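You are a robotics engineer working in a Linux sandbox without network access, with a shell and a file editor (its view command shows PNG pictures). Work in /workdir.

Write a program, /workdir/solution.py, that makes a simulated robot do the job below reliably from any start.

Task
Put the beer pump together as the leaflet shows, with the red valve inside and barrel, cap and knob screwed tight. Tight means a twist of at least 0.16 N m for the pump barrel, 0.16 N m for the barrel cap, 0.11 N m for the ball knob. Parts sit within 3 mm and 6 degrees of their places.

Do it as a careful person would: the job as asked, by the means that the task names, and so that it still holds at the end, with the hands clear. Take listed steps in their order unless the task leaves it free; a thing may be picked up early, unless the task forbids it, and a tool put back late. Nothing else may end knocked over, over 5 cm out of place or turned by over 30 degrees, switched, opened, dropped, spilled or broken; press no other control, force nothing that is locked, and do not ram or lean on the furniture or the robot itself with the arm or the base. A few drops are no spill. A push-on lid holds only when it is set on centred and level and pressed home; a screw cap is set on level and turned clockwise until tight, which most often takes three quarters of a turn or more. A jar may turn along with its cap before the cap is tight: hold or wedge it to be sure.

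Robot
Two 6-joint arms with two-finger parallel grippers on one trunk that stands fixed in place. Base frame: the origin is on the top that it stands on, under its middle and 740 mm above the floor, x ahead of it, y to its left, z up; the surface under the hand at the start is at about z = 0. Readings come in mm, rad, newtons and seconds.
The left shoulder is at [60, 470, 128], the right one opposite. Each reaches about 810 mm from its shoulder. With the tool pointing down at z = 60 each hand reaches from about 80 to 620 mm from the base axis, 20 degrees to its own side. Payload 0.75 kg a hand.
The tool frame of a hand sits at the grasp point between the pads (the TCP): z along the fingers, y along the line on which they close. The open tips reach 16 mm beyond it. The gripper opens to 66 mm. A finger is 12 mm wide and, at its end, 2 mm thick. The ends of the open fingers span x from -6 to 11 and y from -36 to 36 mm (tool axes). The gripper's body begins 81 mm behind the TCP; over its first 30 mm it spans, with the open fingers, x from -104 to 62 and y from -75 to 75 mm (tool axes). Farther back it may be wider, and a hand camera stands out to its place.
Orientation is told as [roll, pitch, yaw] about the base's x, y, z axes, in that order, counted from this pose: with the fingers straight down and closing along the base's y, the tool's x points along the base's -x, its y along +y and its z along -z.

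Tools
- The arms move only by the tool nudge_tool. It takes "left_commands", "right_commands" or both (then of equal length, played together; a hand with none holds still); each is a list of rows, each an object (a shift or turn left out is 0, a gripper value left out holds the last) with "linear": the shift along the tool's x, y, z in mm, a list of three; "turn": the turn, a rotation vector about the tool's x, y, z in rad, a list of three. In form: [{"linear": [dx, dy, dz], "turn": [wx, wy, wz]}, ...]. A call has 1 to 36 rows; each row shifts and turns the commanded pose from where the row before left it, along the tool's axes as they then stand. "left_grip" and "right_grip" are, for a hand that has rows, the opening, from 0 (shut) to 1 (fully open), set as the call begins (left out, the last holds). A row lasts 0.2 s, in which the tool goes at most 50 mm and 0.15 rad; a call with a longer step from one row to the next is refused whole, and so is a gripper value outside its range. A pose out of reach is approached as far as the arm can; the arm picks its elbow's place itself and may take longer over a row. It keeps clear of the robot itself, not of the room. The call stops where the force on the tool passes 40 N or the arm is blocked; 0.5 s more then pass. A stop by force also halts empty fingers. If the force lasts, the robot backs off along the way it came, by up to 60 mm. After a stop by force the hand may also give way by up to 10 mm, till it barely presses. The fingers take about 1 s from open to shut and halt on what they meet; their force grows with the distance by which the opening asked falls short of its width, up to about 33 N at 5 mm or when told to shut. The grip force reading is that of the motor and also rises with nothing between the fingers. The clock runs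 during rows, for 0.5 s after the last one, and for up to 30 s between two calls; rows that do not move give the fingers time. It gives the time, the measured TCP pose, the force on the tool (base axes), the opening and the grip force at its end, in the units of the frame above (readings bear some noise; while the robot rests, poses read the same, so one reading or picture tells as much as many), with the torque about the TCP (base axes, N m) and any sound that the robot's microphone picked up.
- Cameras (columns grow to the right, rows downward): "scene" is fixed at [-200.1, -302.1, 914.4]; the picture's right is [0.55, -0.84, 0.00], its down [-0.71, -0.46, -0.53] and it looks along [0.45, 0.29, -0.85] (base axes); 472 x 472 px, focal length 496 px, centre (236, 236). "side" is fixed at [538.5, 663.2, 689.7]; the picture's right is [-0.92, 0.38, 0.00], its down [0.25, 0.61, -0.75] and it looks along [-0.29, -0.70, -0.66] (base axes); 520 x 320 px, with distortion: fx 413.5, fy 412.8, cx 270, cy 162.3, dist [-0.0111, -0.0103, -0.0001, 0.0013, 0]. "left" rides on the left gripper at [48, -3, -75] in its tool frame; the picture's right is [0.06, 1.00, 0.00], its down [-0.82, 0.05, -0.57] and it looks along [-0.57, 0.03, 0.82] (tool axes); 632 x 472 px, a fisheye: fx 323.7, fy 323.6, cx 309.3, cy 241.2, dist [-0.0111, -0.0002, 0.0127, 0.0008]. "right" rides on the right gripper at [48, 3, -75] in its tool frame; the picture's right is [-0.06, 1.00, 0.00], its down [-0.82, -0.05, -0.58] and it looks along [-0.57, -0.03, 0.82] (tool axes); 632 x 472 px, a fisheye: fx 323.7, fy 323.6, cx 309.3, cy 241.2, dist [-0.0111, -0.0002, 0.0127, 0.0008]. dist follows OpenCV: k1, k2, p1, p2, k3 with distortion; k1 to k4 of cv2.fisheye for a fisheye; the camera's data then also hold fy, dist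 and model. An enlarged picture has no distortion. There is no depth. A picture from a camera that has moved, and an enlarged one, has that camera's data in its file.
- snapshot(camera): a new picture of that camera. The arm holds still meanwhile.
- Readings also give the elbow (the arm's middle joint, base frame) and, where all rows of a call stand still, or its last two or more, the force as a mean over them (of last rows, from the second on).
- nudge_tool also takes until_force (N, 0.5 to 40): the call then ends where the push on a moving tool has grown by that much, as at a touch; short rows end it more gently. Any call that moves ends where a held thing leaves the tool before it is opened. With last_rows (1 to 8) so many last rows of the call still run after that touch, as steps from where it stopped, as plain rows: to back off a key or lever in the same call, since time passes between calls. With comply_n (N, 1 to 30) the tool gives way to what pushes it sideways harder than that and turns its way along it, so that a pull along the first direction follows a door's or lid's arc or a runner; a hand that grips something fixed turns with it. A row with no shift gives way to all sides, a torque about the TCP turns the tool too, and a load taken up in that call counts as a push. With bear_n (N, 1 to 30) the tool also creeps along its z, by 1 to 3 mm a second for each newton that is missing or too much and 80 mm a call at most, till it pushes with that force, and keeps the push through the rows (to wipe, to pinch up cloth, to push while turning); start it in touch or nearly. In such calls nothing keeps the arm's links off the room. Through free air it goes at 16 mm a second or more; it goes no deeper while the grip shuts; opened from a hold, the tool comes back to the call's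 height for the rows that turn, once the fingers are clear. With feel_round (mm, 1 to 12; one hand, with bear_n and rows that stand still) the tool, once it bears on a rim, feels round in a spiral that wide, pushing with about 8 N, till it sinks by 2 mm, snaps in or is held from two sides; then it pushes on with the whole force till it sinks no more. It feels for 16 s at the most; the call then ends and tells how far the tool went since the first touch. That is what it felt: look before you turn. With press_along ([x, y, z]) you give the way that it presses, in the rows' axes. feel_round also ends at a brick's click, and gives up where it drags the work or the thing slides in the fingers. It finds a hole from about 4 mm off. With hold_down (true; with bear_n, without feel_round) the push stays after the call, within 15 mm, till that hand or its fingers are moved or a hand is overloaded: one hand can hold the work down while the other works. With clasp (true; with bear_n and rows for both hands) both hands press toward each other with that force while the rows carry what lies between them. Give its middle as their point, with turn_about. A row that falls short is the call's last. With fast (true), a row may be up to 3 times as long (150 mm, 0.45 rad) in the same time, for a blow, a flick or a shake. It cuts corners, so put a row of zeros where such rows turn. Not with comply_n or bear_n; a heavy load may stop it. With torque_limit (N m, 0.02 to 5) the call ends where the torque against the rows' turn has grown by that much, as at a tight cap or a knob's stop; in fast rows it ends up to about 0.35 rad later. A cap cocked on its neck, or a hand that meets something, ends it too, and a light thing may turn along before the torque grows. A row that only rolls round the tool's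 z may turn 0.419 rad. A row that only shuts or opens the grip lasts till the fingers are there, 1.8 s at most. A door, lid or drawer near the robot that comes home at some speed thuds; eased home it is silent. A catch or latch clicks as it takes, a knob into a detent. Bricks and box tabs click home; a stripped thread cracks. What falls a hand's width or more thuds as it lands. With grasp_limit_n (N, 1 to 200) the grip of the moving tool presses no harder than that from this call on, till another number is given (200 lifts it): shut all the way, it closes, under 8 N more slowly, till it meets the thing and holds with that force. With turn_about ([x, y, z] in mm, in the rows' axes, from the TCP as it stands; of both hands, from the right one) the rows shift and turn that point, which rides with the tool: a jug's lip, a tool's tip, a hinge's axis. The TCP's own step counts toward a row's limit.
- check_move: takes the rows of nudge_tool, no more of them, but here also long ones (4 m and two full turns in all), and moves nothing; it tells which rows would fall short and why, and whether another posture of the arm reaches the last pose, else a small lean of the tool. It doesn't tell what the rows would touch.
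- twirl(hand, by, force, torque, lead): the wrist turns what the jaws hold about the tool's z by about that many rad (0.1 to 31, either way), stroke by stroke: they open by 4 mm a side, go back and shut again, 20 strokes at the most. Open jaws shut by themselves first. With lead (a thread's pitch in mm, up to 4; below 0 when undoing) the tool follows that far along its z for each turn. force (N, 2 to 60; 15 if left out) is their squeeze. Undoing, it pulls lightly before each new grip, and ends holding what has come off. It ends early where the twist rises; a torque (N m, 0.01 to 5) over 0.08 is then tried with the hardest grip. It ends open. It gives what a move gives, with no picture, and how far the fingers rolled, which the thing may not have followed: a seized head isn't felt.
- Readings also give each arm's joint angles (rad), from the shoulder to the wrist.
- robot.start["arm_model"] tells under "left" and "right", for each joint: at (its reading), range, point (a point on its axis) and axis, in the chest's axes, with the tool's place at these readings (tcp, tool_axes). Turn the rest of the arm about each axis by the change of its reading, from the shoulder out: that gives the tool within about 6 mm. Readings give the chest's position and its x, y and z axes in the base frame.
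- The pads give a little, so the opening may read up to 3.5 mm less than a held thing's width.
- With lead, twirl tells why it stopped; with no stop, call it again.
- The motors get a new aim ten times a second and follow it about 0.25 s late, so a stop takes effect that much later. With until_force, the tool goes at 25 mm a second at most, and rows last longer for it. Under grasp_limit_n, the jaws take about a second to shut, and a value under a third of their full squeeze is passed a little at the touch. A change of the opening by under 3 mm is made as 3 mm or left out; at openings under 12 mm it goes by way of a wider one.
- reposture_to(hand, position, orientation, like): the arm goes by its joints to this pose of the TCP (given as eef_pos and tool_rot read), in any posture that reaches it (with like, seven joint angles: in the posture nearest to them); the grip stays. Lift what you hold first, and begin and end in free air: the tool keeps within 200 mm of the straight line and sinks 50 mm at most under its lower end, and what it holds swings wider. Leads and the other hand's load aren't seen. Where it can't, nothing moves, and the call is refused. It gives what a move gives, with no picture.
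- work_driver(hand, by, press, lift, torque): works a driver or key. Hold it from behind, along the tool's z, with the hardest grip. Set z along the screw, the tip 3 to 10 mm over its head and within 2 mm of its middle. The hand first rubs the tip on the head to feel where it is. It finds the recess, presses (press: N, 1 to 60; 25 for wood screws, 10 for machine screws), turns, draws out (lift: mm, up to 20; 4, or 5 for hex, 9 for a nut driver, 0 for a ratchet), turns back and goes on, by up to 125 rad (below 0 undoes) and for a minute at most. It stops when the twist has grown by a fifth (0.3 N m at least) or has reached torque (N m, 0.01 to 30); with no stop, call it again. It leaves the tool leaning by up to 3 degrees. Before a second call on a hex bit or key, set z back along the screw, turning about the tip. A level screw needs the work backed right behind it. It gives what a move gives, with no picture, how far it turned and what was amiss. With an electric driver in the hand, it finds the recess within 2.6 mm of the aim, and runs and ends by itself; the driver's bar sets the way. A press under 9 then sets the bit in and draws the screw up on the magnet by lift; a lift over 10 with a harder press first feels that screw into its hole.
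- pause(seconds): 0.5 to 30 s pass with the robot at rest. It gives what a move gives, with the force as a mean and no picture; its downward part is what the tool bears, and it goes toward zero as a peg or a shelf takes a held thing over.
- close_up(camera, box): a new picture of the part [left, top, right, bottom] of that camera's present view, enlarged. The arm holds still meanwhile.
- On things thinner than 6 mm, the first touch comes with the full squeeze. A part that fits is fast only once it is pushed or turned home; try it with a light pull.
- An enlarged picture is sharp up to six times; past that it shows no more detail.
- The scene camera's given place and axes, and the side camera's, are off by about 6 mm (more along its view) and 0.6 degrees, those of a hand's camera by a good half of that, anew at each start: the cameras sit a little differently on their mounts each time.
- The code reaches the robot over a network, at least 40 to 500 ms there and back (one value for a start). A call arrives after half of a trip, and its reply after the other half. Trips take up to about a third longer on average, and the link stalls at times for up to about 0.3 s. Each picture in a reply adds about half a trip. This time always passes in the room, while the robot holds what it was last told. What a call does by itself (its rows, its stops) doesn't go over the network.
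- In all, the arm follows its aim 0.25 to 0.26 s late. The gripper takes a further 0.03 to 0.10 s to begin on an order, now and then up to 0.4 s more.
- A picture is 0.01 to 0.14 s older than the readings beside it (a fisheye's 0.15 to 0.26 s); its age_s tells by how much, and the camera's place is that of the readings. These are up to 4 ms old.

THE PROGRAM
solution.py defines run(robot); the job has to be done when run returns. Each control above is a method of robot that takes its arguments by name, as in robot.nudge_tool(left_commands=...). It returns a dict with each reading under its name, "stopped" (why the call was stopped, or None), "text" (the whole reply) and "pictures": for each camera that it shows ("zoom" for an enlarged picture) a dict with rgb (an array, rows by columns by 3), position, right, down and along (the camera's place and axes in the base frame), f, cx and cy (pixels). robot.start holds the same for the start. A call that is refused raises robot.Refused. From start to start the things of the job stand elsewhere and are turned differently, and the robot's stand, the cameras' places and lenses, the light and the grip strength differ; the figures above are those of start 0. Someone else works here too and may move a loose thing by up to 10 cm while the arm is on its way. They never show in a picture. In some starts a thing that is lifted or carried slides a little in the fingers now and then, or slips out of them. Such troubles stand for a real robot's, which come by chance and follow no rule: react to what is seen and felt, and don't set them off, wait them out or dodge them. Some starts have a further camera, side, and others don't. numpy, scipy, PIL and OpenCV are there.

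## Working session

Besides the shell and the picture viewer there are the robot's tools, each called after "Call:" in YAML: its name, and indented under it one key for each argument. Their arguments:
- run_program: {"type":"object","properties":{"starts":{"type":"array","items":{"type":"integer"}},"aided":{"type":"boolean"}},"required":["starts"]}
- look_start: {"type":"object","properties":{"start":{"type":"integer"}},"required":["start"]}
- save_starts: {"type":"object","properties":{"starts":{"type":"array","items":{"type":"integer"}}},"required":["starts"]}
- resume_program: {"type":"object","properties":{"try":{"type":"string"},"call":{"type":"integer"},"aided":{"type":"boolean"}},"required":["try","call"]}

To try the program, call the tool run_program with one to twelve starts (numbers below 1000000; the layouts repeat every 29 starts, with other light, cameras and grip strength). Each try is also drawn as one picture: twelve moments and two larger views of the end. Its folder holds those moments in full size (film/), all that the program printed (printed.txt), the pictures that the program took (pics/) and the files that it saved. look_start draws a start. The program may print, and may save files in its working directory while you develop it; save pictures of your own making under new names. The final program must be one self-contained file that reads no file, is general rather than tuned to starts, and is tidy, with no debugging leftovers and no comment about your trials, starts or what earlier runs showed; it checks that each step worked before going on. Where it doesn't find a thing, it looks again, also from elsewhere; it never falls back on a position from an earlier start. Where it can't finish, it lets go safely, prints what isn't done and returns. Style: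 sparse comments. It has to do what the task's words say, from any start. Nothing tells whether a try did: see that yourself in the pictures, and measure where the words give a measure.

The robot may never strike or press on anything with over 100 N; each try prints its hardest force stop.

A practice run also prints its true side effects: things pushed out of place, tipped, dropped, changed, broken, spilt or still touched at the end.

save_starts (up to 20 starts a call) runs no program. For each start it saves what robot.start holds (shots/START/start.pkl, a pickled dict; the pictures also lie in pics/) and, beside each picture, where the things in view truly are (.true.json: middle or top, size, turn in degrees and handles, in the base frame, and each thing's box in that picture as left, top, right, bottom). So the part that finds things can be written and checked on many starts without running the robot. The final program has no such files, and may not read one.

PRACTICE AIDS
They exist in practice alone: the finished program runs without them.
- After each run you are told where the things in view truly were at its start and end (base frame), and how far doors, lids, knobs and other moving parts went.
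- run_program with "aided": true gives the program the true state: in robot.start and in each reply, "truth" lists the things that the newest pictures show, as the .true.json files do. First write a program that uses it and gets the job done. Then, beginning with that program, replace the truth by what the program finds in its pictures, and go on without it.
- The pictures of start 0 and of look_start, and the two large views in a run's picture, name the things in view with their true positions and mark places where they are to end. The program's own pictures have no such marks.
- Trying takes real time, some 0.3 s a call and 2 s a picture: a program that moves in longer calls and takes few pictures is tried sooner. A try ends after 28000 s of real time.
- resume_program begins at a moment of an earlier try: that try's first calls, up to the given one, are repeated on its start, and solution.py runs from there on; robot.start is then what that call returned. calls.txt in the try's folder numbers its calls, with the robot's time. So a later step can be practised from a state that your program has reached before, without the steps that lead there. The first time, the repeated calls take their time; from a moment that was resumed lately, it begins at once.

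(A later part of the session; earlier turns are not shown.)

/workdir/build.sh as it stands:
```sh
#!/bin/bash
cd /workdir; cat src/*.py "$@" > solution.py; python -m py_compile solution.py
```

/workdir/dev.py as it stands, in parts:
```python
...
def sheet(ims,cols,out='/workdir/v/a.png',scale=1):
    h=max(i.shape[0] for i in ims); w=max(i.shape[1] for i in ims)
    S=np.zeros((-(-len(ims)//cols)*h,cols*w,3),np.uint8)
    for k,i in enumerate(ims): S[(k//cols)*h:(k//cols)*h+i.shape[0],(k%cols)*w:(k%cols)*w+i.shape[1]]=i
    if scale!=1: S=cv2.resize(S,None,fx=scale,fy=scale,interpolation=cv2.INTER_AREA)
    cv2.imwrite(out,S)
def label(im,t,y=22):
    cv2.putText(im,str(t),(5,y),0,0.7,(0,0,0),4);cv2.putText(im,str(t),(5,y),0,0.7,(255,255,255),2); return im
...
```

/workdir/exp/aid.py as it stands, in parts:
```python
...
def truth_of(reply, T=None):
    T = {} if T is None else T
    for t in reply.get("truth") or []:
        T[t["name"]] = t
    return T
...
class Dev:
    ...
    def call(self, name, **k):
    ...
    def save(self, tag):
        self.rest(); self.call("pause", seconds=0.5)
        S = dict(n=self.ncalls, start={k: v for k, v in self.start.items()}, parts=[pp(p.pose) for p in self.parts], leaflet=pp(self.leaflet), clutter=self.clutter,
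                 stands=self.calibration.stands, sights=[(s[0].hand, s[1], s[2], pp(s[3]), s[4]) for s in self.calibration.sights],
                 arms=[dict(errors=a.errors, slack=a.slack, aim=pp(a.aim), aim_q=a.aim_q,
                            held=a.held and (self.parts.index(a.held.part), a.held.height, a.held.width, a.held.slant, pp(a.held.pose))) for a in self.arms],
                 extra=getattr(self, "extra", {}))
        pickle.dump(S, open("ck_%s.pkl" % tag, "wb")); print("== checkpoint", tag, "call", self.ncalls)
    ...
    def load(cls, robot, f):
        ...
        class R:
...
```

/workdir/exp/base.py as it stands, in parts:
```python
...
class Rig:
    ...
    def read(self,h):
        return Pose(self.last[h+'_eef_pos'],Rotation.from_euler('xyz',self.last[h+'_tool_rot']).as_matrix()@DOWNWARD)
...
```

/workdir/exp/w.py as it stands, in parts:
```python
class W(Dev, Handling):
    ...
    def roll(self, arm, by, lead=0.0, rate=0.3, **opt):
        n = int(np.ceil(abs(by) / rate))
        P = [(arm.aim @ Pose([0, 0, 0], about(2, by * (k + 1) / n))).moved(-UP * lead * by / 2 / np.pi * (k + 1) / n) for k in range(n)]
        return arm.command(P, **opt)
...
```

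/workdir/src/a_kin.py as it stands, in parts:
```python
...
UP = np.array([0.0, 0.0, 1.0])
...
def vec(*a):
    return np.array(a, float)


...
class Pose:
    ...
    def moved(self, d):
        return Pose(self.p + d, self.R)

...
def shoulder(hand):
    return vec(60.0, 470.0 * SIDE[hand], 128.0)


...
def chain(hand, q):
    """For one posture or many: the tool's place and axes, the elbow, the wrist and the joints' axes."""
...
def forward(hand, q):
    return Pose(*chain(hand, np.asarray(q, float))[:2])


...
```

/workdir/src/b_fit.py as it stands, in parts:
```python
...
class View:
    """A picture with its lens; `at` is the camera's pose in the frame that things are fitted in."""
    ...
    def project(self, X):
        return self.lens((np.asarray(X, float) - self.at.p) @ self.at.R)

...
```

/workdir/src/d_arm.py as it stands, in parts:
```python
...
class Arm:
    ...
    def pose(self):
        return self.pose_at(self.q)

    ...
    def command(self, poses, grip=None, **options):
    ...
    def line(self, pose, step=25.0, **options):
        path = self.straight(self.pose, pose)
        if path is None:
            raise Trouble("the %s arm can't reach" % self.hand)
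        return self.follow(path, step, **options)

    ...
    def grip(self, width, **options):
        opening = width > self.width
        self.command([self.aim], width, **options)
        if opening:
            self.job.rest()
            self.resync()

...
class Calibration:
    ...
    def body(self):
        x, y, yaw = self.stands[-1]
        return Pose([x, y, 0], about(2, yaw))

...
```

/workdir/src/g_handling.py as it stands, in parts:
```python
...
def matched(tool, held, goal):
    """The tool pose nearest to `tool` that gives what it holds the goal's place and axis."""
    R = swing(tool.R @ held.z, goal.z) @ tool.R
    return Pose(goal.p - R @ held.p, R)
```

View /workdir/v/a.png

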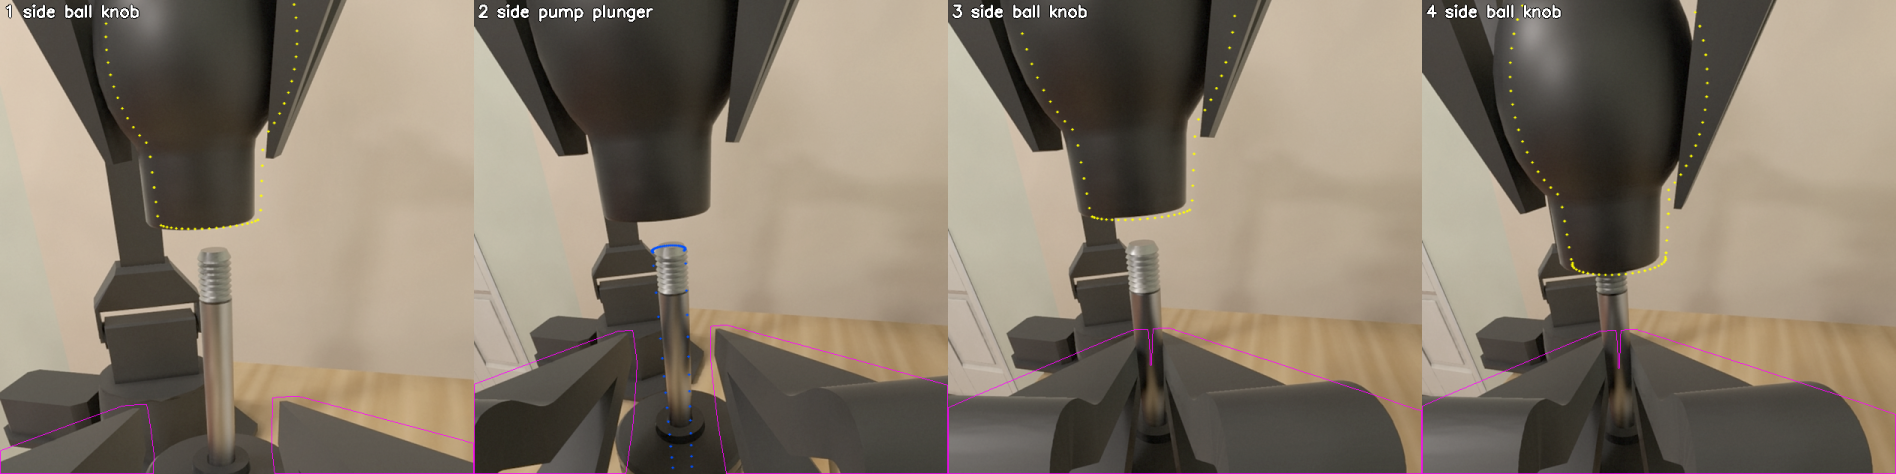

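```bash
cd /workdir; cat > exp/e14.py <<'EOF'
def run(robot):
    w = W.load(robot, "/workdir/runs/027_start0/ck_knob_on.pkl"); L, R = w.arms
    seat = w.body.pose @ Pose([0, 0, 260])
    tool = matched(L.pose, L.held.pose, seat)
    def log(r):
        print("q6 %.2f" % L.q[5], L.pose.p - tool.p, "F", L.force, "Tz %.2f" % r["left_wrist_torque"][2], "B", R.pose.p - b0, r["right_wrist_torque"][2], L.width, R.width, r["stopped"] and "STOP")
    b0 = R.pose.p
    for stroke in range(7):
        while L.q[5] > -2.7:
            r = w.roll(L, min(1.92, L.q[5] + 2.85), 1.25, 0.06, torque_limit=0.1); log(r)
            if r["stopped"]: break
        T = truth_of(w.call("snapshot", camera="scene")); print([(T[k]["yaw"], T[k]["foot_top_z"]) for k in ("ball knob", "pump plunger") if k in T])
        if r["stopped"]: break
        L.grip(55); w.roll(L, -(2.85 - L.q[5])); L.grip(0)
    w.save("knob_tight")
    for k in range(10):
        r = w.roll(L, 0.03, 0, 0.02); log(r)
        if k % 3 == 0: T = truth_of(w.call("snapshot", camera="scene")); print([(T[k]["yaw"], T[k]["foot_top_z"]) for k in ("ball knob", "pump plunger") if k in T])
EOF
./build.sh exp/aid.py exp/w.py exp/e14.py
```

```text
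(no output)
```

Call:
resume_program:
  try: "027_start0"
  call: 529
  aided: true

```text
start 0: the program ran to its end; ended at 1178 s after 72 calls; force stops 0; side effects: kp plunger is still touched; kp knob is still touched; picture: runs/028_start0/film.png
truly, at the start (base frame, mm): check valve middle [416.0, 99.0, 12.0], turned 15.0 degrees; pump plunger middle [447.0, 149.0, 88.0], turned 139.0 degrees; pump barrel middle [433.0, -95.0, 21.0], turned -46.0 degrees; barrel cap middle [92.0, -149.0, 12.0], turned -48.0 degrees; ball knob middle [155.0, 29.0, 17.0], turned -99.0 degrees; beer pump body middle [293.0, 50.0, 42.0], turned -90.0 degrees; drying block middle [315.0, 295.0, 9.0], turned -90.0 degrees; leaflet middle [634.0, 70.0, 133.0], turned -94.0 degrees
truly, at the end (base frame, mm): pump plunger middle [226.0, 133.0, 185.0], turned -36.0 degrees; pump barrel middle [226.0, 134.0, 137.0], turned 159.0 degrees; barrel cap middle [226.0, 134.0, 202.0], turned -35.0 degrees; ball knob middle [227.0, 133.0, 285.0], turned 133.0 degrees; beer pump body middle [209.0, 139.0, 42.0], turned -108.0 degrees; drying block middle [315.0, 295.0, 9.0], turned -90.0 degrees; leaflet middle [634.0, 70.0, 133.0], turned -94.0 degrees
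  0.21  1.59] 0.07 31.0 4.3 None
q6 -0.99 [-3.49 -3.41  2.32] F [-0.3 -6.6  0.5] Tz 0.08 B [-3.63  0.51  1.89] -0.01 31.0 4.3 None
q6 -2.84 [-3.21 -1.05  2.2 ] F [-0.4  1.  -0.7] Tz 0.07 B [-2.73 -0.17  2.07] -0.08 31.0 4.3 None
[(50.0, [264.0, 310.0]), (99.0, [96.0, 272.0])]
q6 0.94 [-1.82 -2.6   2.33] F [-0.7 -2.8  0.1] Tz 0.12 B [-5.94  0.81  2.2 ] 0.07 30.6 4.3 None
q6 -0.99 [-3.79 -3.82  2.13] F [-0.1 -6.8  1.7] Tz 0.07 B [-3.74  0.81  2.39] -0.05 30.6 4.3 None
q6 -2.85 [-2.91 -1.25  2.  ] F [ 0.  -1.9  1. ] Tz 0.03 B [-2.42 -0.26  2.88] -0.04 30.6 4.1 None
[(83.0, [264.0, 309.0]), (96.0, [97.0, 273.0])]
q6 0.94 [-2.01 -2.81  2.72] F [-0.6 -3.1 -0.3] Tz 0.09 B [-6.84  0.81  2.7 ] 0.05 31.3 4.1 None
q6 -0.98 [-5.37 -4.53  2.33] F [ 0.5 -6.5  1.4] Tz 0.07 B [-4.94  1.01  3.1 ] -0.07 31.3 4.1 None
q6 -2.86 [-3.11 -1.45  1.9 ] F [ 0.6 -2.7  1.7] Tz 0.08 B [-2.62 -0.37  3.28] -0.08 31.3 4.1 None
[(116.0, [263.0, 309.0]), (90.0, [97.0, 274.0])]
q6 0.93 [-2.2  -3.3   2.32] F [-1.4 -2.8 -0.4] Tz 0.07 B [-7.54  1.21  3.32] 0.02 31.5 4.0 None
q6 -0.99 [-6.05 -4.93  2.33] F [-1.8 -7.   1.6] Tz 0.09 B [-5.64  1.5   3.41] -0.03 31.5 4.0 None
q6 -2.85 [-4.38 -2.75  1.99] F [-2.1 -1.5 -0.2] Tz 0.11 B [-4.64  0.7   3.09] -0.12 31.5 3.8 None
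[(150.0, [263.0, 308.0]), (-20.0, [97.0, 274.0])]
== checkpoint knob_tight call 587
q6 2.83 [-2.22 -1.04  1.7 ] F [-2.6 -0.4 -0.2] Tz 0.11 B [-4.13  0.32  2.39] -0.04 31.3 3.8 None
[(149.0, [262.0, 307.0]), (-20.0, [97.0, 273.0])]
q6 2.80 [-2.22 -1.04  1.7 ] F [-1.5  0.3 -0.5] Tz 0.16 B [-4.43  0.32  2.4 ] -0.07 31.1 3.8 None
q6 2.77 [-2.32 -1.04  1.69] F [-1.6  0.   1.4] Tz 0.11 B [-4.83  0.42  2.4 ] -0.04 31.1 3.8 None
q6 2.74 [-2.12 -1.13  1.69] F [ 0.8 -3.4  2.1] Tz 0.08 B [-4.83  0.42  2.29] -0.06 31.1 3.8 None
[(144.0, [262.0, 307.0]), (-25.0, [97.0, 273.0])]
q6 2.70 [-2.12 -1.13  1.69] F [-2.2 -0.7 -0.4] Tz 0.11 B [-5.14  0.51  2.3 ] -0.05 31.1 3.4 None
q6 2.68 [-2.21 -1.24  1.7 ] F [-0.5 -1.5 -0.6] Tz 0.14 B [-5.34  0.51  2.4 ] 0.02 31.1 3.6 None
q6 2.65 [-2.22 -1.24  1.8 ] F [-0.1 -2.1 -0.4] Tz 0.08 B [-5.54  0.71  2.5 ] -0.04 31.1 3.6 None
[(138.0, [262.0, 307.0]), (-31.0, [97.0, 273.0])]
q6 2.62 [-2.31 -1.24  1.8 ] F [-0.4 -2.6  0.8] Tz 0.09 B [-5.74  0.81  2.49] 0.01 31.1 3.6 None
q6 2.59 [-2.21 -1.23  1.8 ] F [-2.3  0.   0. ] Tz 0.13 B [-5.84  0.91  2.5 ] 0.0 31.1 3.6 None
q6 2.56 [-2.12 -1.23  1.8 ] F [-2.1 -0.6 -0.8] Tz 0.15 B [-5.94  0.91  2.61] -0.06 31.1 3.6 None
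[(133.0, [262.0, 307.0]), (-36.0, [97.0, 273.0])]
```

```bash
cd /workdir; cat runs/028_start0/printed.txt | head -30; cat runs/028_start0/trace.txt | head -24
```

```text
q6 0.79 [-0.93 -1.32  6.59] F [ 1.  -4.8  4.6] Tz 0.08 B [-2.02 -0.1   0.08] -0.04 31.5 4.7 None
q6 -1.13 [-2.01 -1.83  6.08] F [ 1.2 -4.   5.1] Tz 0.05 B [-1.52 -0.09 -0.01] -0.08 31.5 4.7 None
q6 -2.85 [-0.82 -0.95  5.53] F [ 1.3 -3.7  4.6] Tz 0.09 B [-0.51 -0.78 -0.13] -0.07 31.5 4.7 None
[(-51.0, [265.0, 311.0]), (116.0, [94.0, 270.0])]
q6 0.93 [-0.04 -1.51  4.4 ] F [ 0.1 -4.1  1.3] Tz 0.07 B [-3.82  0.12  0.5 ] 0.05 31.0 4.7 None
q6 -0.99 [-2.89 -3.52  4.09] F [ 0.2 -3.9  0. ] Tz 0.07 B [-2.13  0.01  0.28] -0.05 31.0 4.7 None
q6 -2.86 [-2.42 -0.55  3.38] F [-1.   0.3  0.5] Tz 0.07 B [-1.22 -1.17  0.16] -0.03 31.0 4.3 None
[(-18.0, [265.0, 310.0]), (105.0, [94.0, 271.0])]
q6 0.93 [-1.53 -1.91  2.91] F [-0.4 -2.4  0.4] Tz 0.11 B [-4.83  0.41  0.7 ] 0.04 31.1 4.3 None
q6 -0.99 [-3.5  -3.12  3.22] F [-1.7 -2.2 -0.5] Tz 0.08 B [-3.34  0.61  1.09] 0.0 31.1 4.3 None
q6 -2.85 [-1.92 -0.84  2.89] F [-1.1 -0.4 -0.3] Tz 0.06 B [-1.53 -0.57  1.26] -0.08 31.1 4.3 None
[(15.0, [265.0, 310.0]), (102.0, [95.0, 272.0])]
q6 0.93 [-1.52 -2.31  2.73] F [-0.8 -1.1 -0.3] Tz 0.10 B [-5.44  0.21  1.59] 0.07 31.0 4.3 None
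q6 -0.99 [-3.49 -3.41  2.32] F [-0.3 -6.6  0.5] Tz 0.08 B [-3.63  0.51  1.89] -0.01 31.0 4.3 None
q6 -2.84 [-3.21 -1.05  2.2 ] F [-0.4  1.  -0.7] Tz 0.07 B [-2.73 -0.17  2.07] -0.08 31.0 4.3 None
[(50.0, [264.0, 310.0]), (99.0, [96.0, 272.0])]
q6 0.94 [-1.82 -2.6   2.33] F [-0.7 -2.8  0.1] Tz 0.12 B [-5.94  0.81  2.2 ] 0.07 30.6 4.3 None
q6 -0.99 [-3.79 -3.82  2.13] F [-0.1 -6.8  1.7] Tz 0.07 B [-3.74  0.81  2.39] -0.05 30.6 4.3 None
q6 -2.85 [-2.91 -1.25  2.  ] F [ 0.  -1.9  1. ] Tz 0.03 B [-2.42 -0.26  2.88] -0.04 30.6 4.1 None
[(83.0, [264.0, 309.0]), (96.0, [97.0, 273.0])]
q6 0.94 [-2.01 -2.81  2.72] F [-0.6 -3.1 -0.3] Tz 0.09 B [-6.84  0.81  2.7 ] 0.05 31.3 4.1 None
q6 -0.98 [-5.37 -4.53  2.33] F [ 0.5 -6.5  1.4] Tz 0.07 B [-4.94  1.01  3.1 ] -0.07 31.3 4.1 None
q6 -2.86 [-3.11 -1.45  1.9 ] F [ 0.6 -2.7  1.7] Tz 0.08 B [-2.62 -0.37  3.28] -0.08 31.3 4.1 None
[(116.0, [263.0, 309.0]), (90.0, [97.0, 274.0])]
q6 0.93 [-2.2  -3.3   2.32] F [-1.4 -2.8 -0.4] Tz 0.07 B [-7.54  1.21  3.32] 0.02 31.5 4.0 None
q6 -0.99 [-6.05 -4.93  2.33] F [-1.8 -7.   1.6] Tz 0.09 B [-5.64  1.5   3.41] -0.03 31.5 4.0 None
q6 -2.85 [-4.38 -2.75  1.99] F [-2.1 -1.5 -0.2] Tz 0.11 B [-4.64  0.7   3.09] -0.12 31.5 3.8 None
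[(150.0, [263.0, 308.0]), (-20.0, [97.0, 274.0])]
== checkpoint knob_tight call 587
q6 2.83 [-2.22 -1.04  1.7 ] F [-2.6 -0.4 -0.2] Tz 0.11 B [-4.13  0.32  2.39] -0.04 31.3 3.8 None
530 nudge_tool torque_limit=0.1 left=32 t=946.4 | l p [228.7 140.2 294.3] z [ 0.3 -1. ] F [ 1.  -4.8  4.6] T [0.03 0.05 0.08] w 31.5
531 nudge_tool torque_limit=0.1 left=32 t=953.5 | l p [227.7 139.7 293.8] z [ 0.2 -0.9] F [ 1.2 -4.   5.1] T [0.09 0.13 0.05] w 31.5
532 nudge_tool torque_limit=0.1 left=29 t=959.9 | l p [228.9 140.6 293.3] z [ 0.2 -0.7] F [ 1.3 -3.7  4.6] T [0.01 0.02 0.09] w 31.5
533 snapshot camera=scene t=None
534 nudge_tool left=1 left_grip=0.833 t=961.7 | l p [228.9 141.  293.3] z [ 0.3 -0.6] F [-0.5  0.4 -0.6] T [-0.09  0.02 -0.01] w 55.4
535 pause seconds=0.7 t=963.0 | l p [228.9 141.  293.3] z [ 0.3 -0.6] F [-0.2  0.5 -0.4] T [-0.07  0.04  0.02] w 55.4
536 nudge_tool left=19 t=967.4 | l p [228.2 143.  292.2] z [ 0. -0.] F [-1.1  0.3 -0.5] T [ 0.03  0.   -0.04] w 55.4
537 nudge_tool left=1 left_grip=0.0 t=968.8 | l p [229.1 143.1 292.1] z [0.2 0. ] F [-0.1  0.7  0.4] T [ 0.09 -0.08 -0.05] w 31.0
538 nudge_tool torque_limit=0.1 left=32 t=980.2 | l p [229.6 140.  292.1] z [ 0.2 -0.7] F [ 0.1 -4.1  1.3] T [-0.04 -0.02  0.07] w 31.0
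539 nudge_tool torque_limit=0.1 left=32 t=987.3 | l p [226.8 138.  291.8] z [ 0.1 -0.9] F [ 0.2 -3.9  0. ] T [-0.24 -0.13  0.07] w 31.0
540 nudge_tool torque_limit=0.1 left=32 t=994.3 | l p [227.3 141.  291.1] z [-0.1 -0.2] F [-1.   0.3  0.5] T [-0.23  0.12  0.07] w 31.0
541 snapshot camera=scene t=None
542 nudge_tool left=1 left_grip=0.833 t=995.6 | l p [227.4 141.4 291.1] z [-0.2 -0.1] F [-0.5  0.   0. ] T [-0.07  0.    0.04] w 54.9
543 pause seconds=0.7 t=997.0 | l p [227.5 141.4 291.1] z [-0.2 -0.1] F [-0.4 -0.1 -0.1] T [-0.09 -0.01  0.05] w 54.9
544 nudge_tool left=20 t=1001.6 | l p [228.1 142.6 290.4] z [0.  0.2] F [-1.1  3.1 -1.6] T [-0.06  0.01 -0.03] w 54.9
545 nudge_tool left=1 left_grip=0.0 t=1002.8 | l p [228.4 141.5 290.6] z [ 0.  -0.1] F [-0.  -0.6  0.3] T [-0.09  0.   -0.06] w 31.1
546 nudge_tool torque_limit=0.1 left=32 t=1011.8 | l p [228.2 139.6 290.6] z [ 0.1 -0.6] F [-0.4 -2.4  0.4] T [-0.25  0.02  0.11] w 31.1
547 nudge_tool torque_limit=0.1 left=32 t=1018.8 | l p [226.2 138.4 290.9] z [-0.3 -0.7] F [-1.7 -2.2 -0.5] T [-0.28 -0.28  0.08] w 31.1
548 nudge_tool torque_limit=0.1 left=32 t=1025.9 | l p [227.8 140.7 290.6] z [-0.1 -0.1] F [-1.1 -0.4 -0.3] T [-0.17  0.04  0.06] w 31.1
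549 snapshot camera=scene t=None
550 nudge_tool left=1 left_grip=0.833 t=1027.2 | l p [228.1 141.  290.6] z [-0.1 -0.1] F [-0.7 -0.4 -0.2] T [-0.07  0.    0.07] w 55.1
551 pause seconds=0.7 t=1028.5 | l p [228.  141.1 290.6] z [-0.1 -0.1] F [-0.6 -0.3 -0.2] T [-0.03  0.    0.06] w 55.1
552 nudge_tool left=20 t=1033.1 | l p [228.2 141.4 290.5] z [-0.1  0.1] F [ 0.1  0.3 -0.2] T [-0.05 -0.06 -0.05] w 55.1
553 nudge_tool left=1 left_grip=0.0 t=1034.3 | l p [228.7 141.  290.2] z [ 0. -0.] F [ 0.  -0.8  0.4] T [-0.05 -0.04  0.04] w 31.0
```

View /workdir/runs/028_start0/film.png

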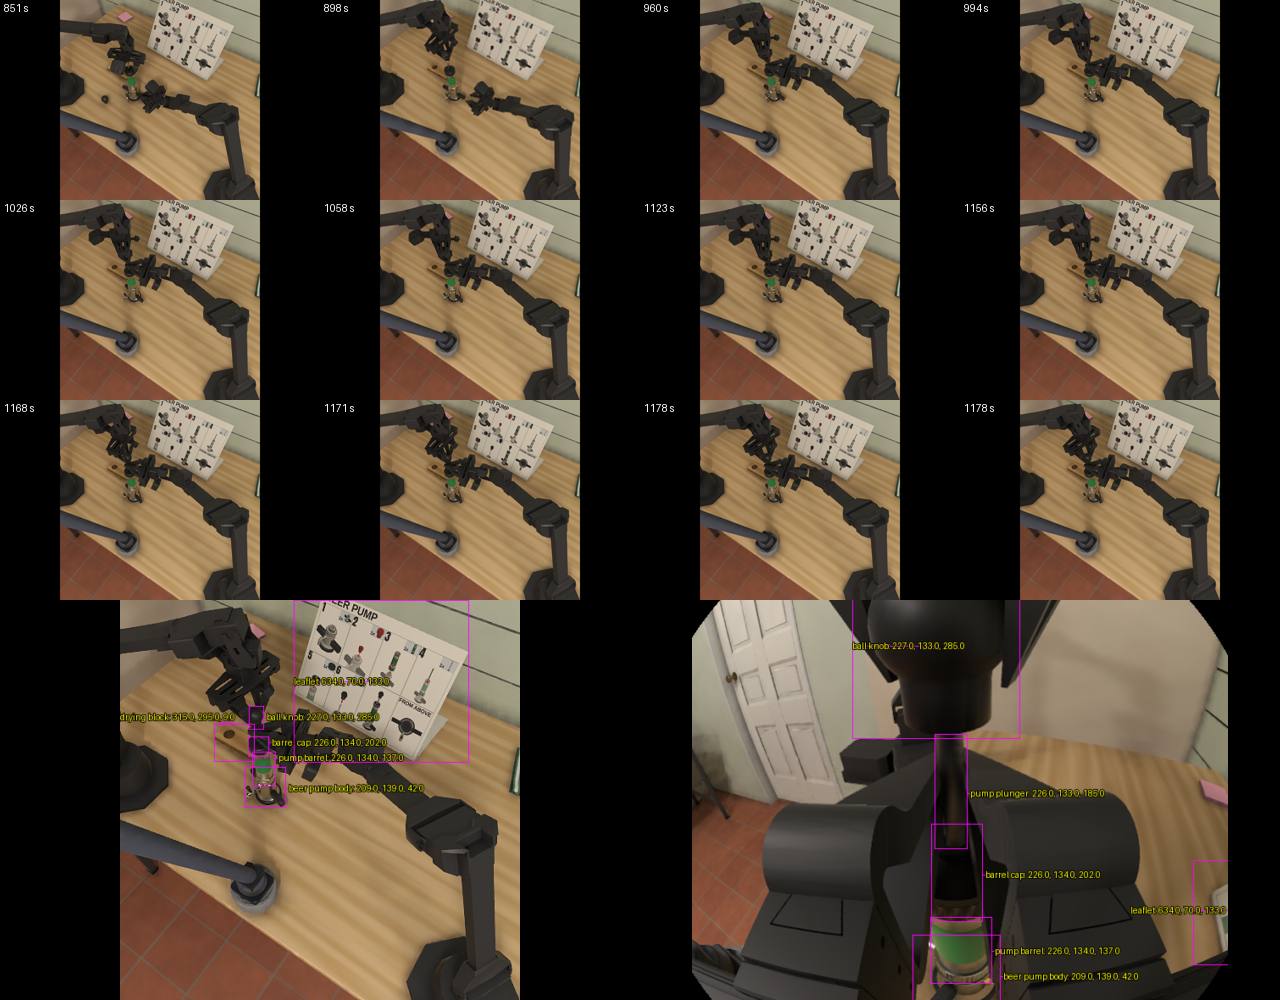

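```bash
cd /workdir; cat > exp/e15.py <<'EOF'
def run(robot):
    w = W.load(robot, "/workdir/runs/028_start0/ck_knob_tight.pkl"); L, R = w.arms
    def rel(tag):
        T = truth_of(w.call("snapshot", camera="right")); k, p = T["ball knob"], T["pump plunger"]
        print(tag, "rel", (k["yaw"] - p["yaw"]) % 360, p["foot_top_z"], k["foot_top_z"], "body", T.get("pump barrel", {}).get("yaw"), "F", L.force, R.force, "w", L.width, R.width)
    def mean(n=5, step=0.05):
        t = [(r["left_wrist_torque"][2], r["right_wrist_torque"][2]) for r in (w.roll(L, step, 0, 0.06) for _ in range(n))]
        print("  Tz", np.array(t)[:, 0], np.mean(t[1:], 0))
    def limits(ls):
        for lim in ls:
            w.roll(L, -0.03); r = w.roll(L, 0.36, 0, 0.03, torque_limit=lim); print("  lim", lim, r["stopped"] and r["stopped"][:18])
            if not r["stopped"]: break
    rel("start"); mean(); limits((0.03, 0.05, 0.07, 0.09))
    for d in (8, 5, 5):
        L.command([L.aim.moved(-d * UP / 2), L.aim.moved(-d * UP)]); mean(7, 0.08); rel("push")
    L.grip(55); mean(7, 0.08)
    w.roll(L, -(2.85 - L.q[5]))
    R.grip(20); R.line(R.pose.moved(14 * R.pose.z), 6); R.grip(0); L.grip(0)
    mean(7, 0.08); rel("deep"); limits((0.05, 0.07, 0.09, 0.11, 0.13))
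    L.grip(55); R.grip(20); R.line(R.pose.moved(14 * R.pose.z), 6); R.grip(0); L.grip(0)
    mean(7, 0.08); rel("deeper"); limits((0.05, 0.07, 0.09, 0.11, 0.13))
EOF
./build.sh exp/aid.py exp/w.py exp/e15.py
```

```text
(no output)
```

Call:
resume_program:
  try: "028_start0"
  call: 587
  aided: true

```text
start 0: the program ran to its end; ended at 1267 s after 95 calls; force stops 0; side effects: kp plunger is still touched; kp knob is still touched; picture: runs/029_start0/film.png
truly, at the start (base frame, mm): check valve middle [416.0, 99.0, 12.0], turned 15.0 degrees; pump plunger middle [447.0, 149.0, 88.0], turned 139.0 degrees; pump barrel middle [433.0, -95.0, 21.0], turned -46.0 degrees; barrel cap middle [92.0, -149.0, 12.0], turned -48.0 degrees; ball knob middle [155.0, 29.0, 17.0], turned -99.0 degrees; beer pump body middle [293.0, 50.0, 42.0], turned -90.0 degrees; drying block middle [315.0, 295.0, 9.0], turned -90.0 degrees; leaflet middle [634.0, 70.0, 133.0], turned -94.0 degrees
truly, at the end (base frame, mm): pump plunger middle [228.0, 137.0, 185.0], turned 150.0 degrees; pump barrel middle [227.0, 134.0, 139.0], turned 155.0 degrees; barrel cap middle [228.0, 137.0, 203.0], turned -39.0 degrees; ball knob middle [229.0, 142.0, 285.0], turned -55.0 degrees; beer pump body middle [211.0, 135.0, 43.0], turned -112.0 degrees; drying block middle [315.0, 295.0, 9.0], turned -90.0 degrees; leaflet middle [634.0, 70.0, 133.0], turned -94.0 degrees
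start rel 169.0 [97.0, 273.0] [262.0, 307.0] body 158.0 F [ 0.44 -2.    1.49] [-0.29  0.73 -0.28] w 31.3 3.8
  Tz [0.11 0.11 0.1  0.09 0.12] [ 0.11 -0.02]
  lim 0.03 stopped in row 4 (
  lim 0.05 None
  Tz [0.18 0.15 0.18 0.18 0.16 0.18 0.17] [0.17 0.01]
push rel 164.0 [94.0, 270.0] [259.0, 305.0] body 156.0 F [ 0.3 -2.6  1.3] [-0.3  5.4 -0.6] w 31.1 3.1
  Tz [0.2  0.19 0.21 0.2  0.24 0.22 0.23] [ 0.21 -0.05]
push rel 159.0 [94.0, 271.0] [259.0, 305.0] body 149.0 F [ 1.9 -7.1 10.3] [-0.1  5.5 -0.6] w 31.1 2.9
  Tz [0.2  0.23 0.2  0.2  0.19 0.23 0.18] [ 0.2  -0.08]
push rel 155.0 [94.0, 271.0] [259.0, 305.0] body 143.0 F [  1.5 -10.   18.5] [-0.3  6.1 -1.3] w 31.0 2.9
  Tz [0.05 0.02 0.03 0.02 0.05 0.03 0.04] [ 0.03 -0.05]
  Tz [0.1  0.1  0.12 0.13 0.2  0.32 0.49] [ 0.23 -0.18]
deep rel 155.0 [94.0, 271.0] [259.0, 305.0] body 146.0 F [-0.9 -3.6  0. ] [-1.3  2.9  0.4] w 27.2 0.0
  lim 0.05 stopped in row 3 (
  lim 0.07 stopped in row 3 (
  lim 0.09 stopped in row 3 (
  lim 0.11 stopped in row 3 (
  lim 0.13 stopped in row 4 (
  Tz [0.24 0.29 0.11 0.07 0.16 0.19 0.16] [ 0.16 -0.18]
deeper rel 155.0 [96.0, 273.0] [260.0, 308.0] body 154.0 F [-1.1  5.4  2.8] [-1.7 -9.8  0.4] w 27.7 0.0
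  lim 0.05 stopped in row 3 (
  lim 0.07 stopped in row 4 (
  lim 0.09 stopped in row 4 (
  lim 0.11 stopped in row 4 (
  lim 0.13 stopped in row 4 (
```

```bash
cd /workdir; cat > /tmp/t2.py <<'EOF'
exec(open('/workdir/dev.py').read())
import json
ims=[]
for s in range(29):
    im=cv2.imread(f'/workdir/shots/{s}/pics/000_scene.png'); ims.append(label(im,s))
    j=json.load(open(f'/workdir/shots/{s}/pics/000_scene.json'))
    T={}
    for f in glob.glob(f'/workdir/shots/{s}/pics/*.true.json'):
        for t in json.load(open(f))['things']: T[t['name']]=t
    g=lambda n:(tuple(int(x) for x in T[n]['centre'][:2])+(int(T[n]['yaw']),)) if n in T else None
    print(s,im.shape[:2],[round(x) for x in j['position']],round(j['f']),'body',g('beer pump body'),'blk',g('drying block'),'leaf',g('leaflet'),[g(n) and g(n)[:2] for n in ('check valve','pump plunger','pump barrel','barrel cap','ball knob')])
sheet(ims[:15],5,scale=0.8); sheet(ims[15:],5,out='/workdir/v/b.png',scale=0.8)
EOF
python /tmp/t2.py
```

```text
0 (472, 472) [-200, -302, 914] 496 body (293, 50, -90) blk (315, 295, -90) leaf (634, 70, -94) [(416, 99), (447, 149), (433, -95), (92, -149), (155, 29)]
1 (472, 472) [384, -778, 654] 545 body (243, 0, -90) blk (265, 245, -90) leaf (582, 102, -93) [(444, 344), (395, 124), (326, -335), (293, -168), (458, -177)]
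2 (472, 472) [-339, -551, 664] 492 body (243, 0, -90) blk (265, 245, -90) leaf (507, 62, -97) [(349, 303), (192, 117), (414, -311), (227, -182), (268, -254)]
3 (472, 472) [106, -668, 754] 467 body (243, 0, -90) blk (265, 245, -90) leaf (586, -125, -90) [(154, 253), (242, 126), (278, -203), (436, -64), (416, -282)]
4 (472, 472) [-301, 514, 621] 545 body (293, -50, -90) blk (315, 195, -90) leaf (586, -33, -89) [(231, 272), (286, 66), (136, -112), (424, -256), (276, -252)]
5 (472, 472) [-25, -1037, 824] 648 body (243, 0, -90) blk (265, 245, -90) leaf (589, -28, -88) [(339, -17), (150, 289), (399, -155), (171, -183), (301, -305)]
6 (472, 472) [-277, -468, 1200] 648 body (293, 50, -90) blk (315, 295, -90) leaf (603, 122, -104) [(143, 113), (332, 173), (251, -180), (540, -162), (183, 36)]
7 (472, 472) [-214, 405, 862] 486 body (243, 0, -90) blk (265, 245, -90) leaf (595, 42, -93) [(131, 96), (147, 271), (368, -300), (93, 3), (123, -145)]
8 (472, 472) [-100, -486, 816] 463 body (193, 50, -90) blk (215, 295, -90) leaf (537, -5, -88) [(227, 147), (150, 268), (170, -86), (249, -266), (289, 90)]
9 (472, 472) [351, -698, 667] 540 body (293, 50, -90) blk (315, 295, -90) leaf (637, 151, -89) [(197, 130), (117, 245), (424, 15), (433, -184), (243, -78)]
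10 (472, 472) [697, 604, 610] 499 body (293, 50, -90) blk (440, 216, -90) leaf (619, -81, -88) [(245, 153), (484, 230), (130, 55), (455, -146), (426, -39)]
11 (472, 472) [-235, -474, 732] 529 body (243, 100, -90) blk (265, 345, -90) leaf (540, 16, -100) [(158, 140), (337, 287), (300, -249), (139, -93), (174, -253)]
12 (472, 472) [-898, -763, 1066] 648 body (293, 50, -90) blk (315, 295, -90) leaf (614, 145, -103) [(288, 178), (216, 182), (160, -178), (455, -146), (279, -170)]
13 (472, 472) [-391, 630, 991] 609 body (293, -50, -90) blk (315, 195, -90) leaf (554, 19, -89) [(368, 322), (329, 88), (283, -305), (405, -180), (121, -33)]
14 (472, 472) [-285, -422, 723] 500 body (243, 100, -90) blk (265, 345, -90) leaf (467, 175, -99) [(281, 203), (148, 179), (149, 66), (367, -160), (300, -35)]
15 (472, 472) [-360, -529, 667] 436 body (243, 100, -90) blk (265, 345, -90) leaf (592, 204, -103) [(175, 208), (126, 206), (378, -102), (400, -252), (260, -71)]
16 (472, 472) [230, -1007, 917] 648 body (293, 50, -90) blk (315, 295, -90) leaf (629, 59, -93) [(203, 20), (99, 250), (159, -111), (316, -243), (321, -120)]
17 (472, 472) [-310, -525, 641] 457 body (293, 50, -90) blk (315, 295, -90) leaf (611, 89, -93) [(256, 377), (456, 155), (379, -308), (438, -66), (136, -293)]
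18 (472, 472) [-480, 777, 874] 644 body (243, 100, -90) blk (375, 289, -79) leaf (599, 167, -81) [(450, 326), (140, 199), (262, -259), (203, -128), (332, -96)]
19 (472, 472) [-165, 534, 822] 523 body (293, -50, -90) blk (315, 195, -90) leaf (654, -92, -99) [(159, -140), (126, 257), (216, -18), (338, -316), (282, -184)]
20 (472, 472) [-620, -376, 929] 629 body (293, 50, -90) blk (315, 295, -90) leaf (605, 39, -108) [(162, 109), (400, 372), (312, -189), (391, -59), (298, -291)]
21 (472, 472) [-338, 431, 644] 508 body (293, 50, -90) blk (315, 295, -90) leaf (593, 171, -80) [(232, 222), (416, 32), (418, -313), (361, -108), (122, -110)]
22 (472, 472) [-241, 840, 1092] 621 body (243, 100, -90) blk (265, 345, -90) leaf (568, 174, -103) [(85, 212), (147, 129), (190, -278), (366, -115), (197, -43)]
23 (472, 472) [420, -1107, 808] 648 body (293, -50, -90) blk (315, 195, -90) leaf (540, 40, -94) [(292, 313), (122, 180), (473, -276), (158, -192), (275, -207)]
24 (472, 472) [-236, -370, 888] 459 body (243, 100, -90) blk (265, 345, -90) leaf (525, 151, -108) [(127, 170), (146, 65), (353, -225), (203, -44), (60, -144)]
25 (472, 472) [-523, -610, 962] 648 body (243, 100, -90) blk (265, 345, -90) leaf (495, 167, -99) [(125, 192), (320, 351), (116, -166), (238, -73), (277, -257)]
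26 (472, 472) [-306, -247, 868] 443 body (243, 100, -90) blk (265, 345, -90) leaf (488, 187, -107) [(291, 220), (177, 225), (272, -75), (259, -263), (429, -186)]
27 (472, 472) [-71, -447, 899] 571 body (243, 0, -90) blk (265, 245, -90) leaf (530, 50, -87) [(338, 327), (128, -34), (310, -179), (280, -311), (235, -134)]
28 (472, 472) [-303, 534, 648] 551 body (193, -50, -90) blk (215, 195, -90) leaf (528, 23, -83) [(250, 342), (295, 252), (263, 61), (310, -384), (436, -263)]
```

View /workdir/v/a.png

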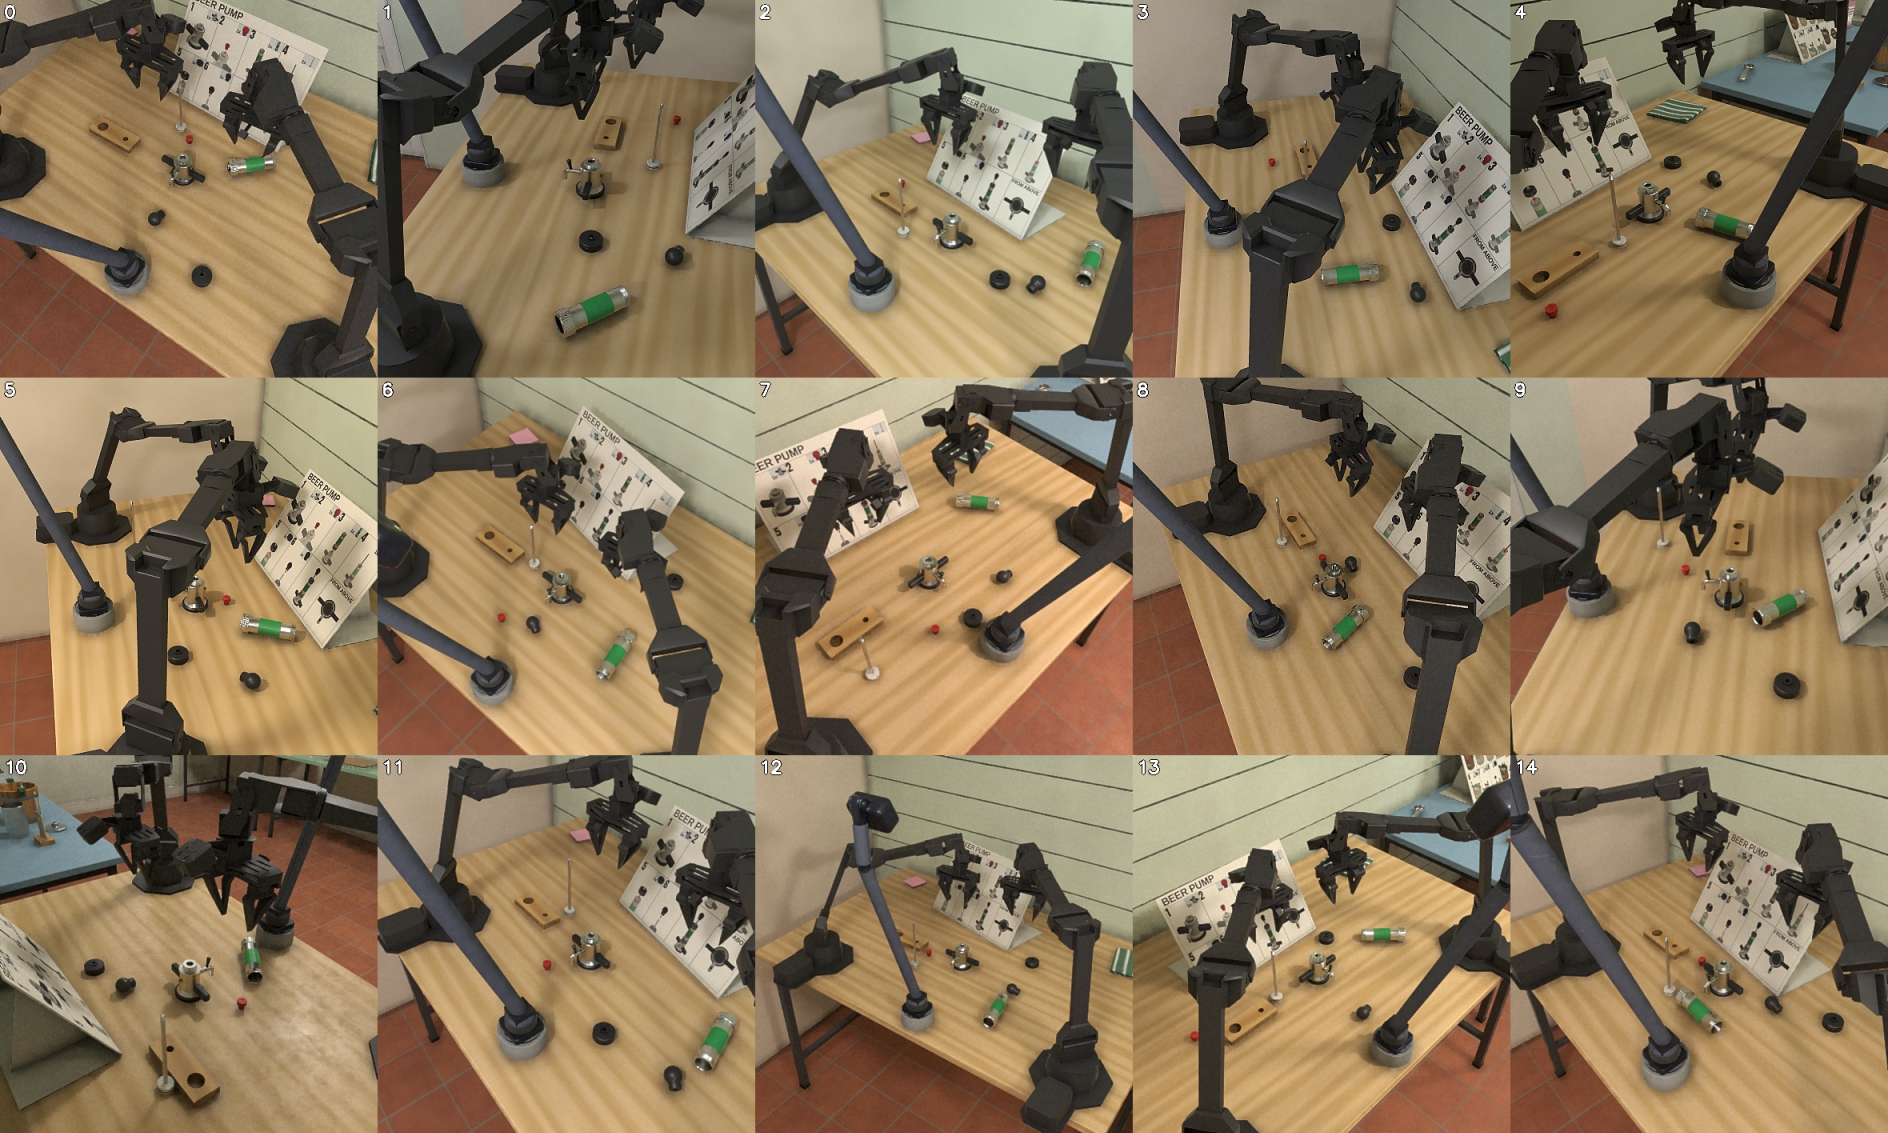

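```bash
cd /workdir; cat > /tmp/t3.py <<'EOF'
exec(open('/workdir/dev.py').read())
import json
ims=[]
P=[]
for s in range(29):
    S=pickle.load(open(f'/workdir/shots/{s}/start.pkl','rb'))
    P.append(np.r_[S['left_eef_pos'],S['right_eef_pos'],S['chest position']])
    if s not in (0,1,4,10,12,13,16,22,5,23): continue
    v=View(S['pictures']['scene']); im=v.rgb[...,::-1].copy()
    for top,c in (((0,0,700),(0,0,255)),((-200,0,700),(0,255,0))):
        for t in np.linspace(0,1,15): cv2.circle(im,tuple(int(x) for x in v.project(vec(*top)*t)),2,c,-1)
    ims.append(label(im,s))
print(np.min(P,0),np.max(P,0))
sheet(ims,5,scale=0.8)
EOF
python /tmp/t3.py
cat > exp/e16.py <<'EOF'
def torques(a, r):
    p, R, elbow, wrist, axes = chain(a.hand, a.q)
    O = np.array([shoulder(a.hand)] * 2 + [elbow] + [wrist] * 3)
    return np.cross(axes, p - O) / 1000, axes
def run(robot):
    w = W.load(robot, "/workdir/runs/025_start0/ck_cap_tight.pkl"); L, R = w.arms
    q0 = L.aim_q.copy()
    def show(tag):
        r = w.call("pause", seconds=1.5); Jv, Jw = torques(L, r)
        tau = Jv @ L.force + Jw @ vec(*r["left_wrist_torque"])
        print(tag, "lag", ((L.aim_q - L.q) * 1000).round(1), "tau", tau.round(2), "F", L.force.round(1), L.pose.p.round(1))
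    show("start")
    Jv, _ = torques(L, None); print(Jv[:, 2])
    for F in (4, 8, 12, 16, 20, 12, 4, 0):
        L.command([forward("left", q0 - 7e-3 * F * Jv[:, 2])]); show(F)
    for j in (0, 3, 4, 5):
        for d in (0.012, -0.012):
            L.command([forward("left", q0 + d * np.eye(6)[j])]); show((j, d))
EOF
./build.sh exp/aid.py exp/w.py exp/e16.py
```

```text
[ 283.    38.2  233.5  264.4 -341.2  234.3   -0.1   -0.2  127.8] [348.7 265.3 278.2 423.  -46.4 321.8   0.2   0.2 128.2]
```

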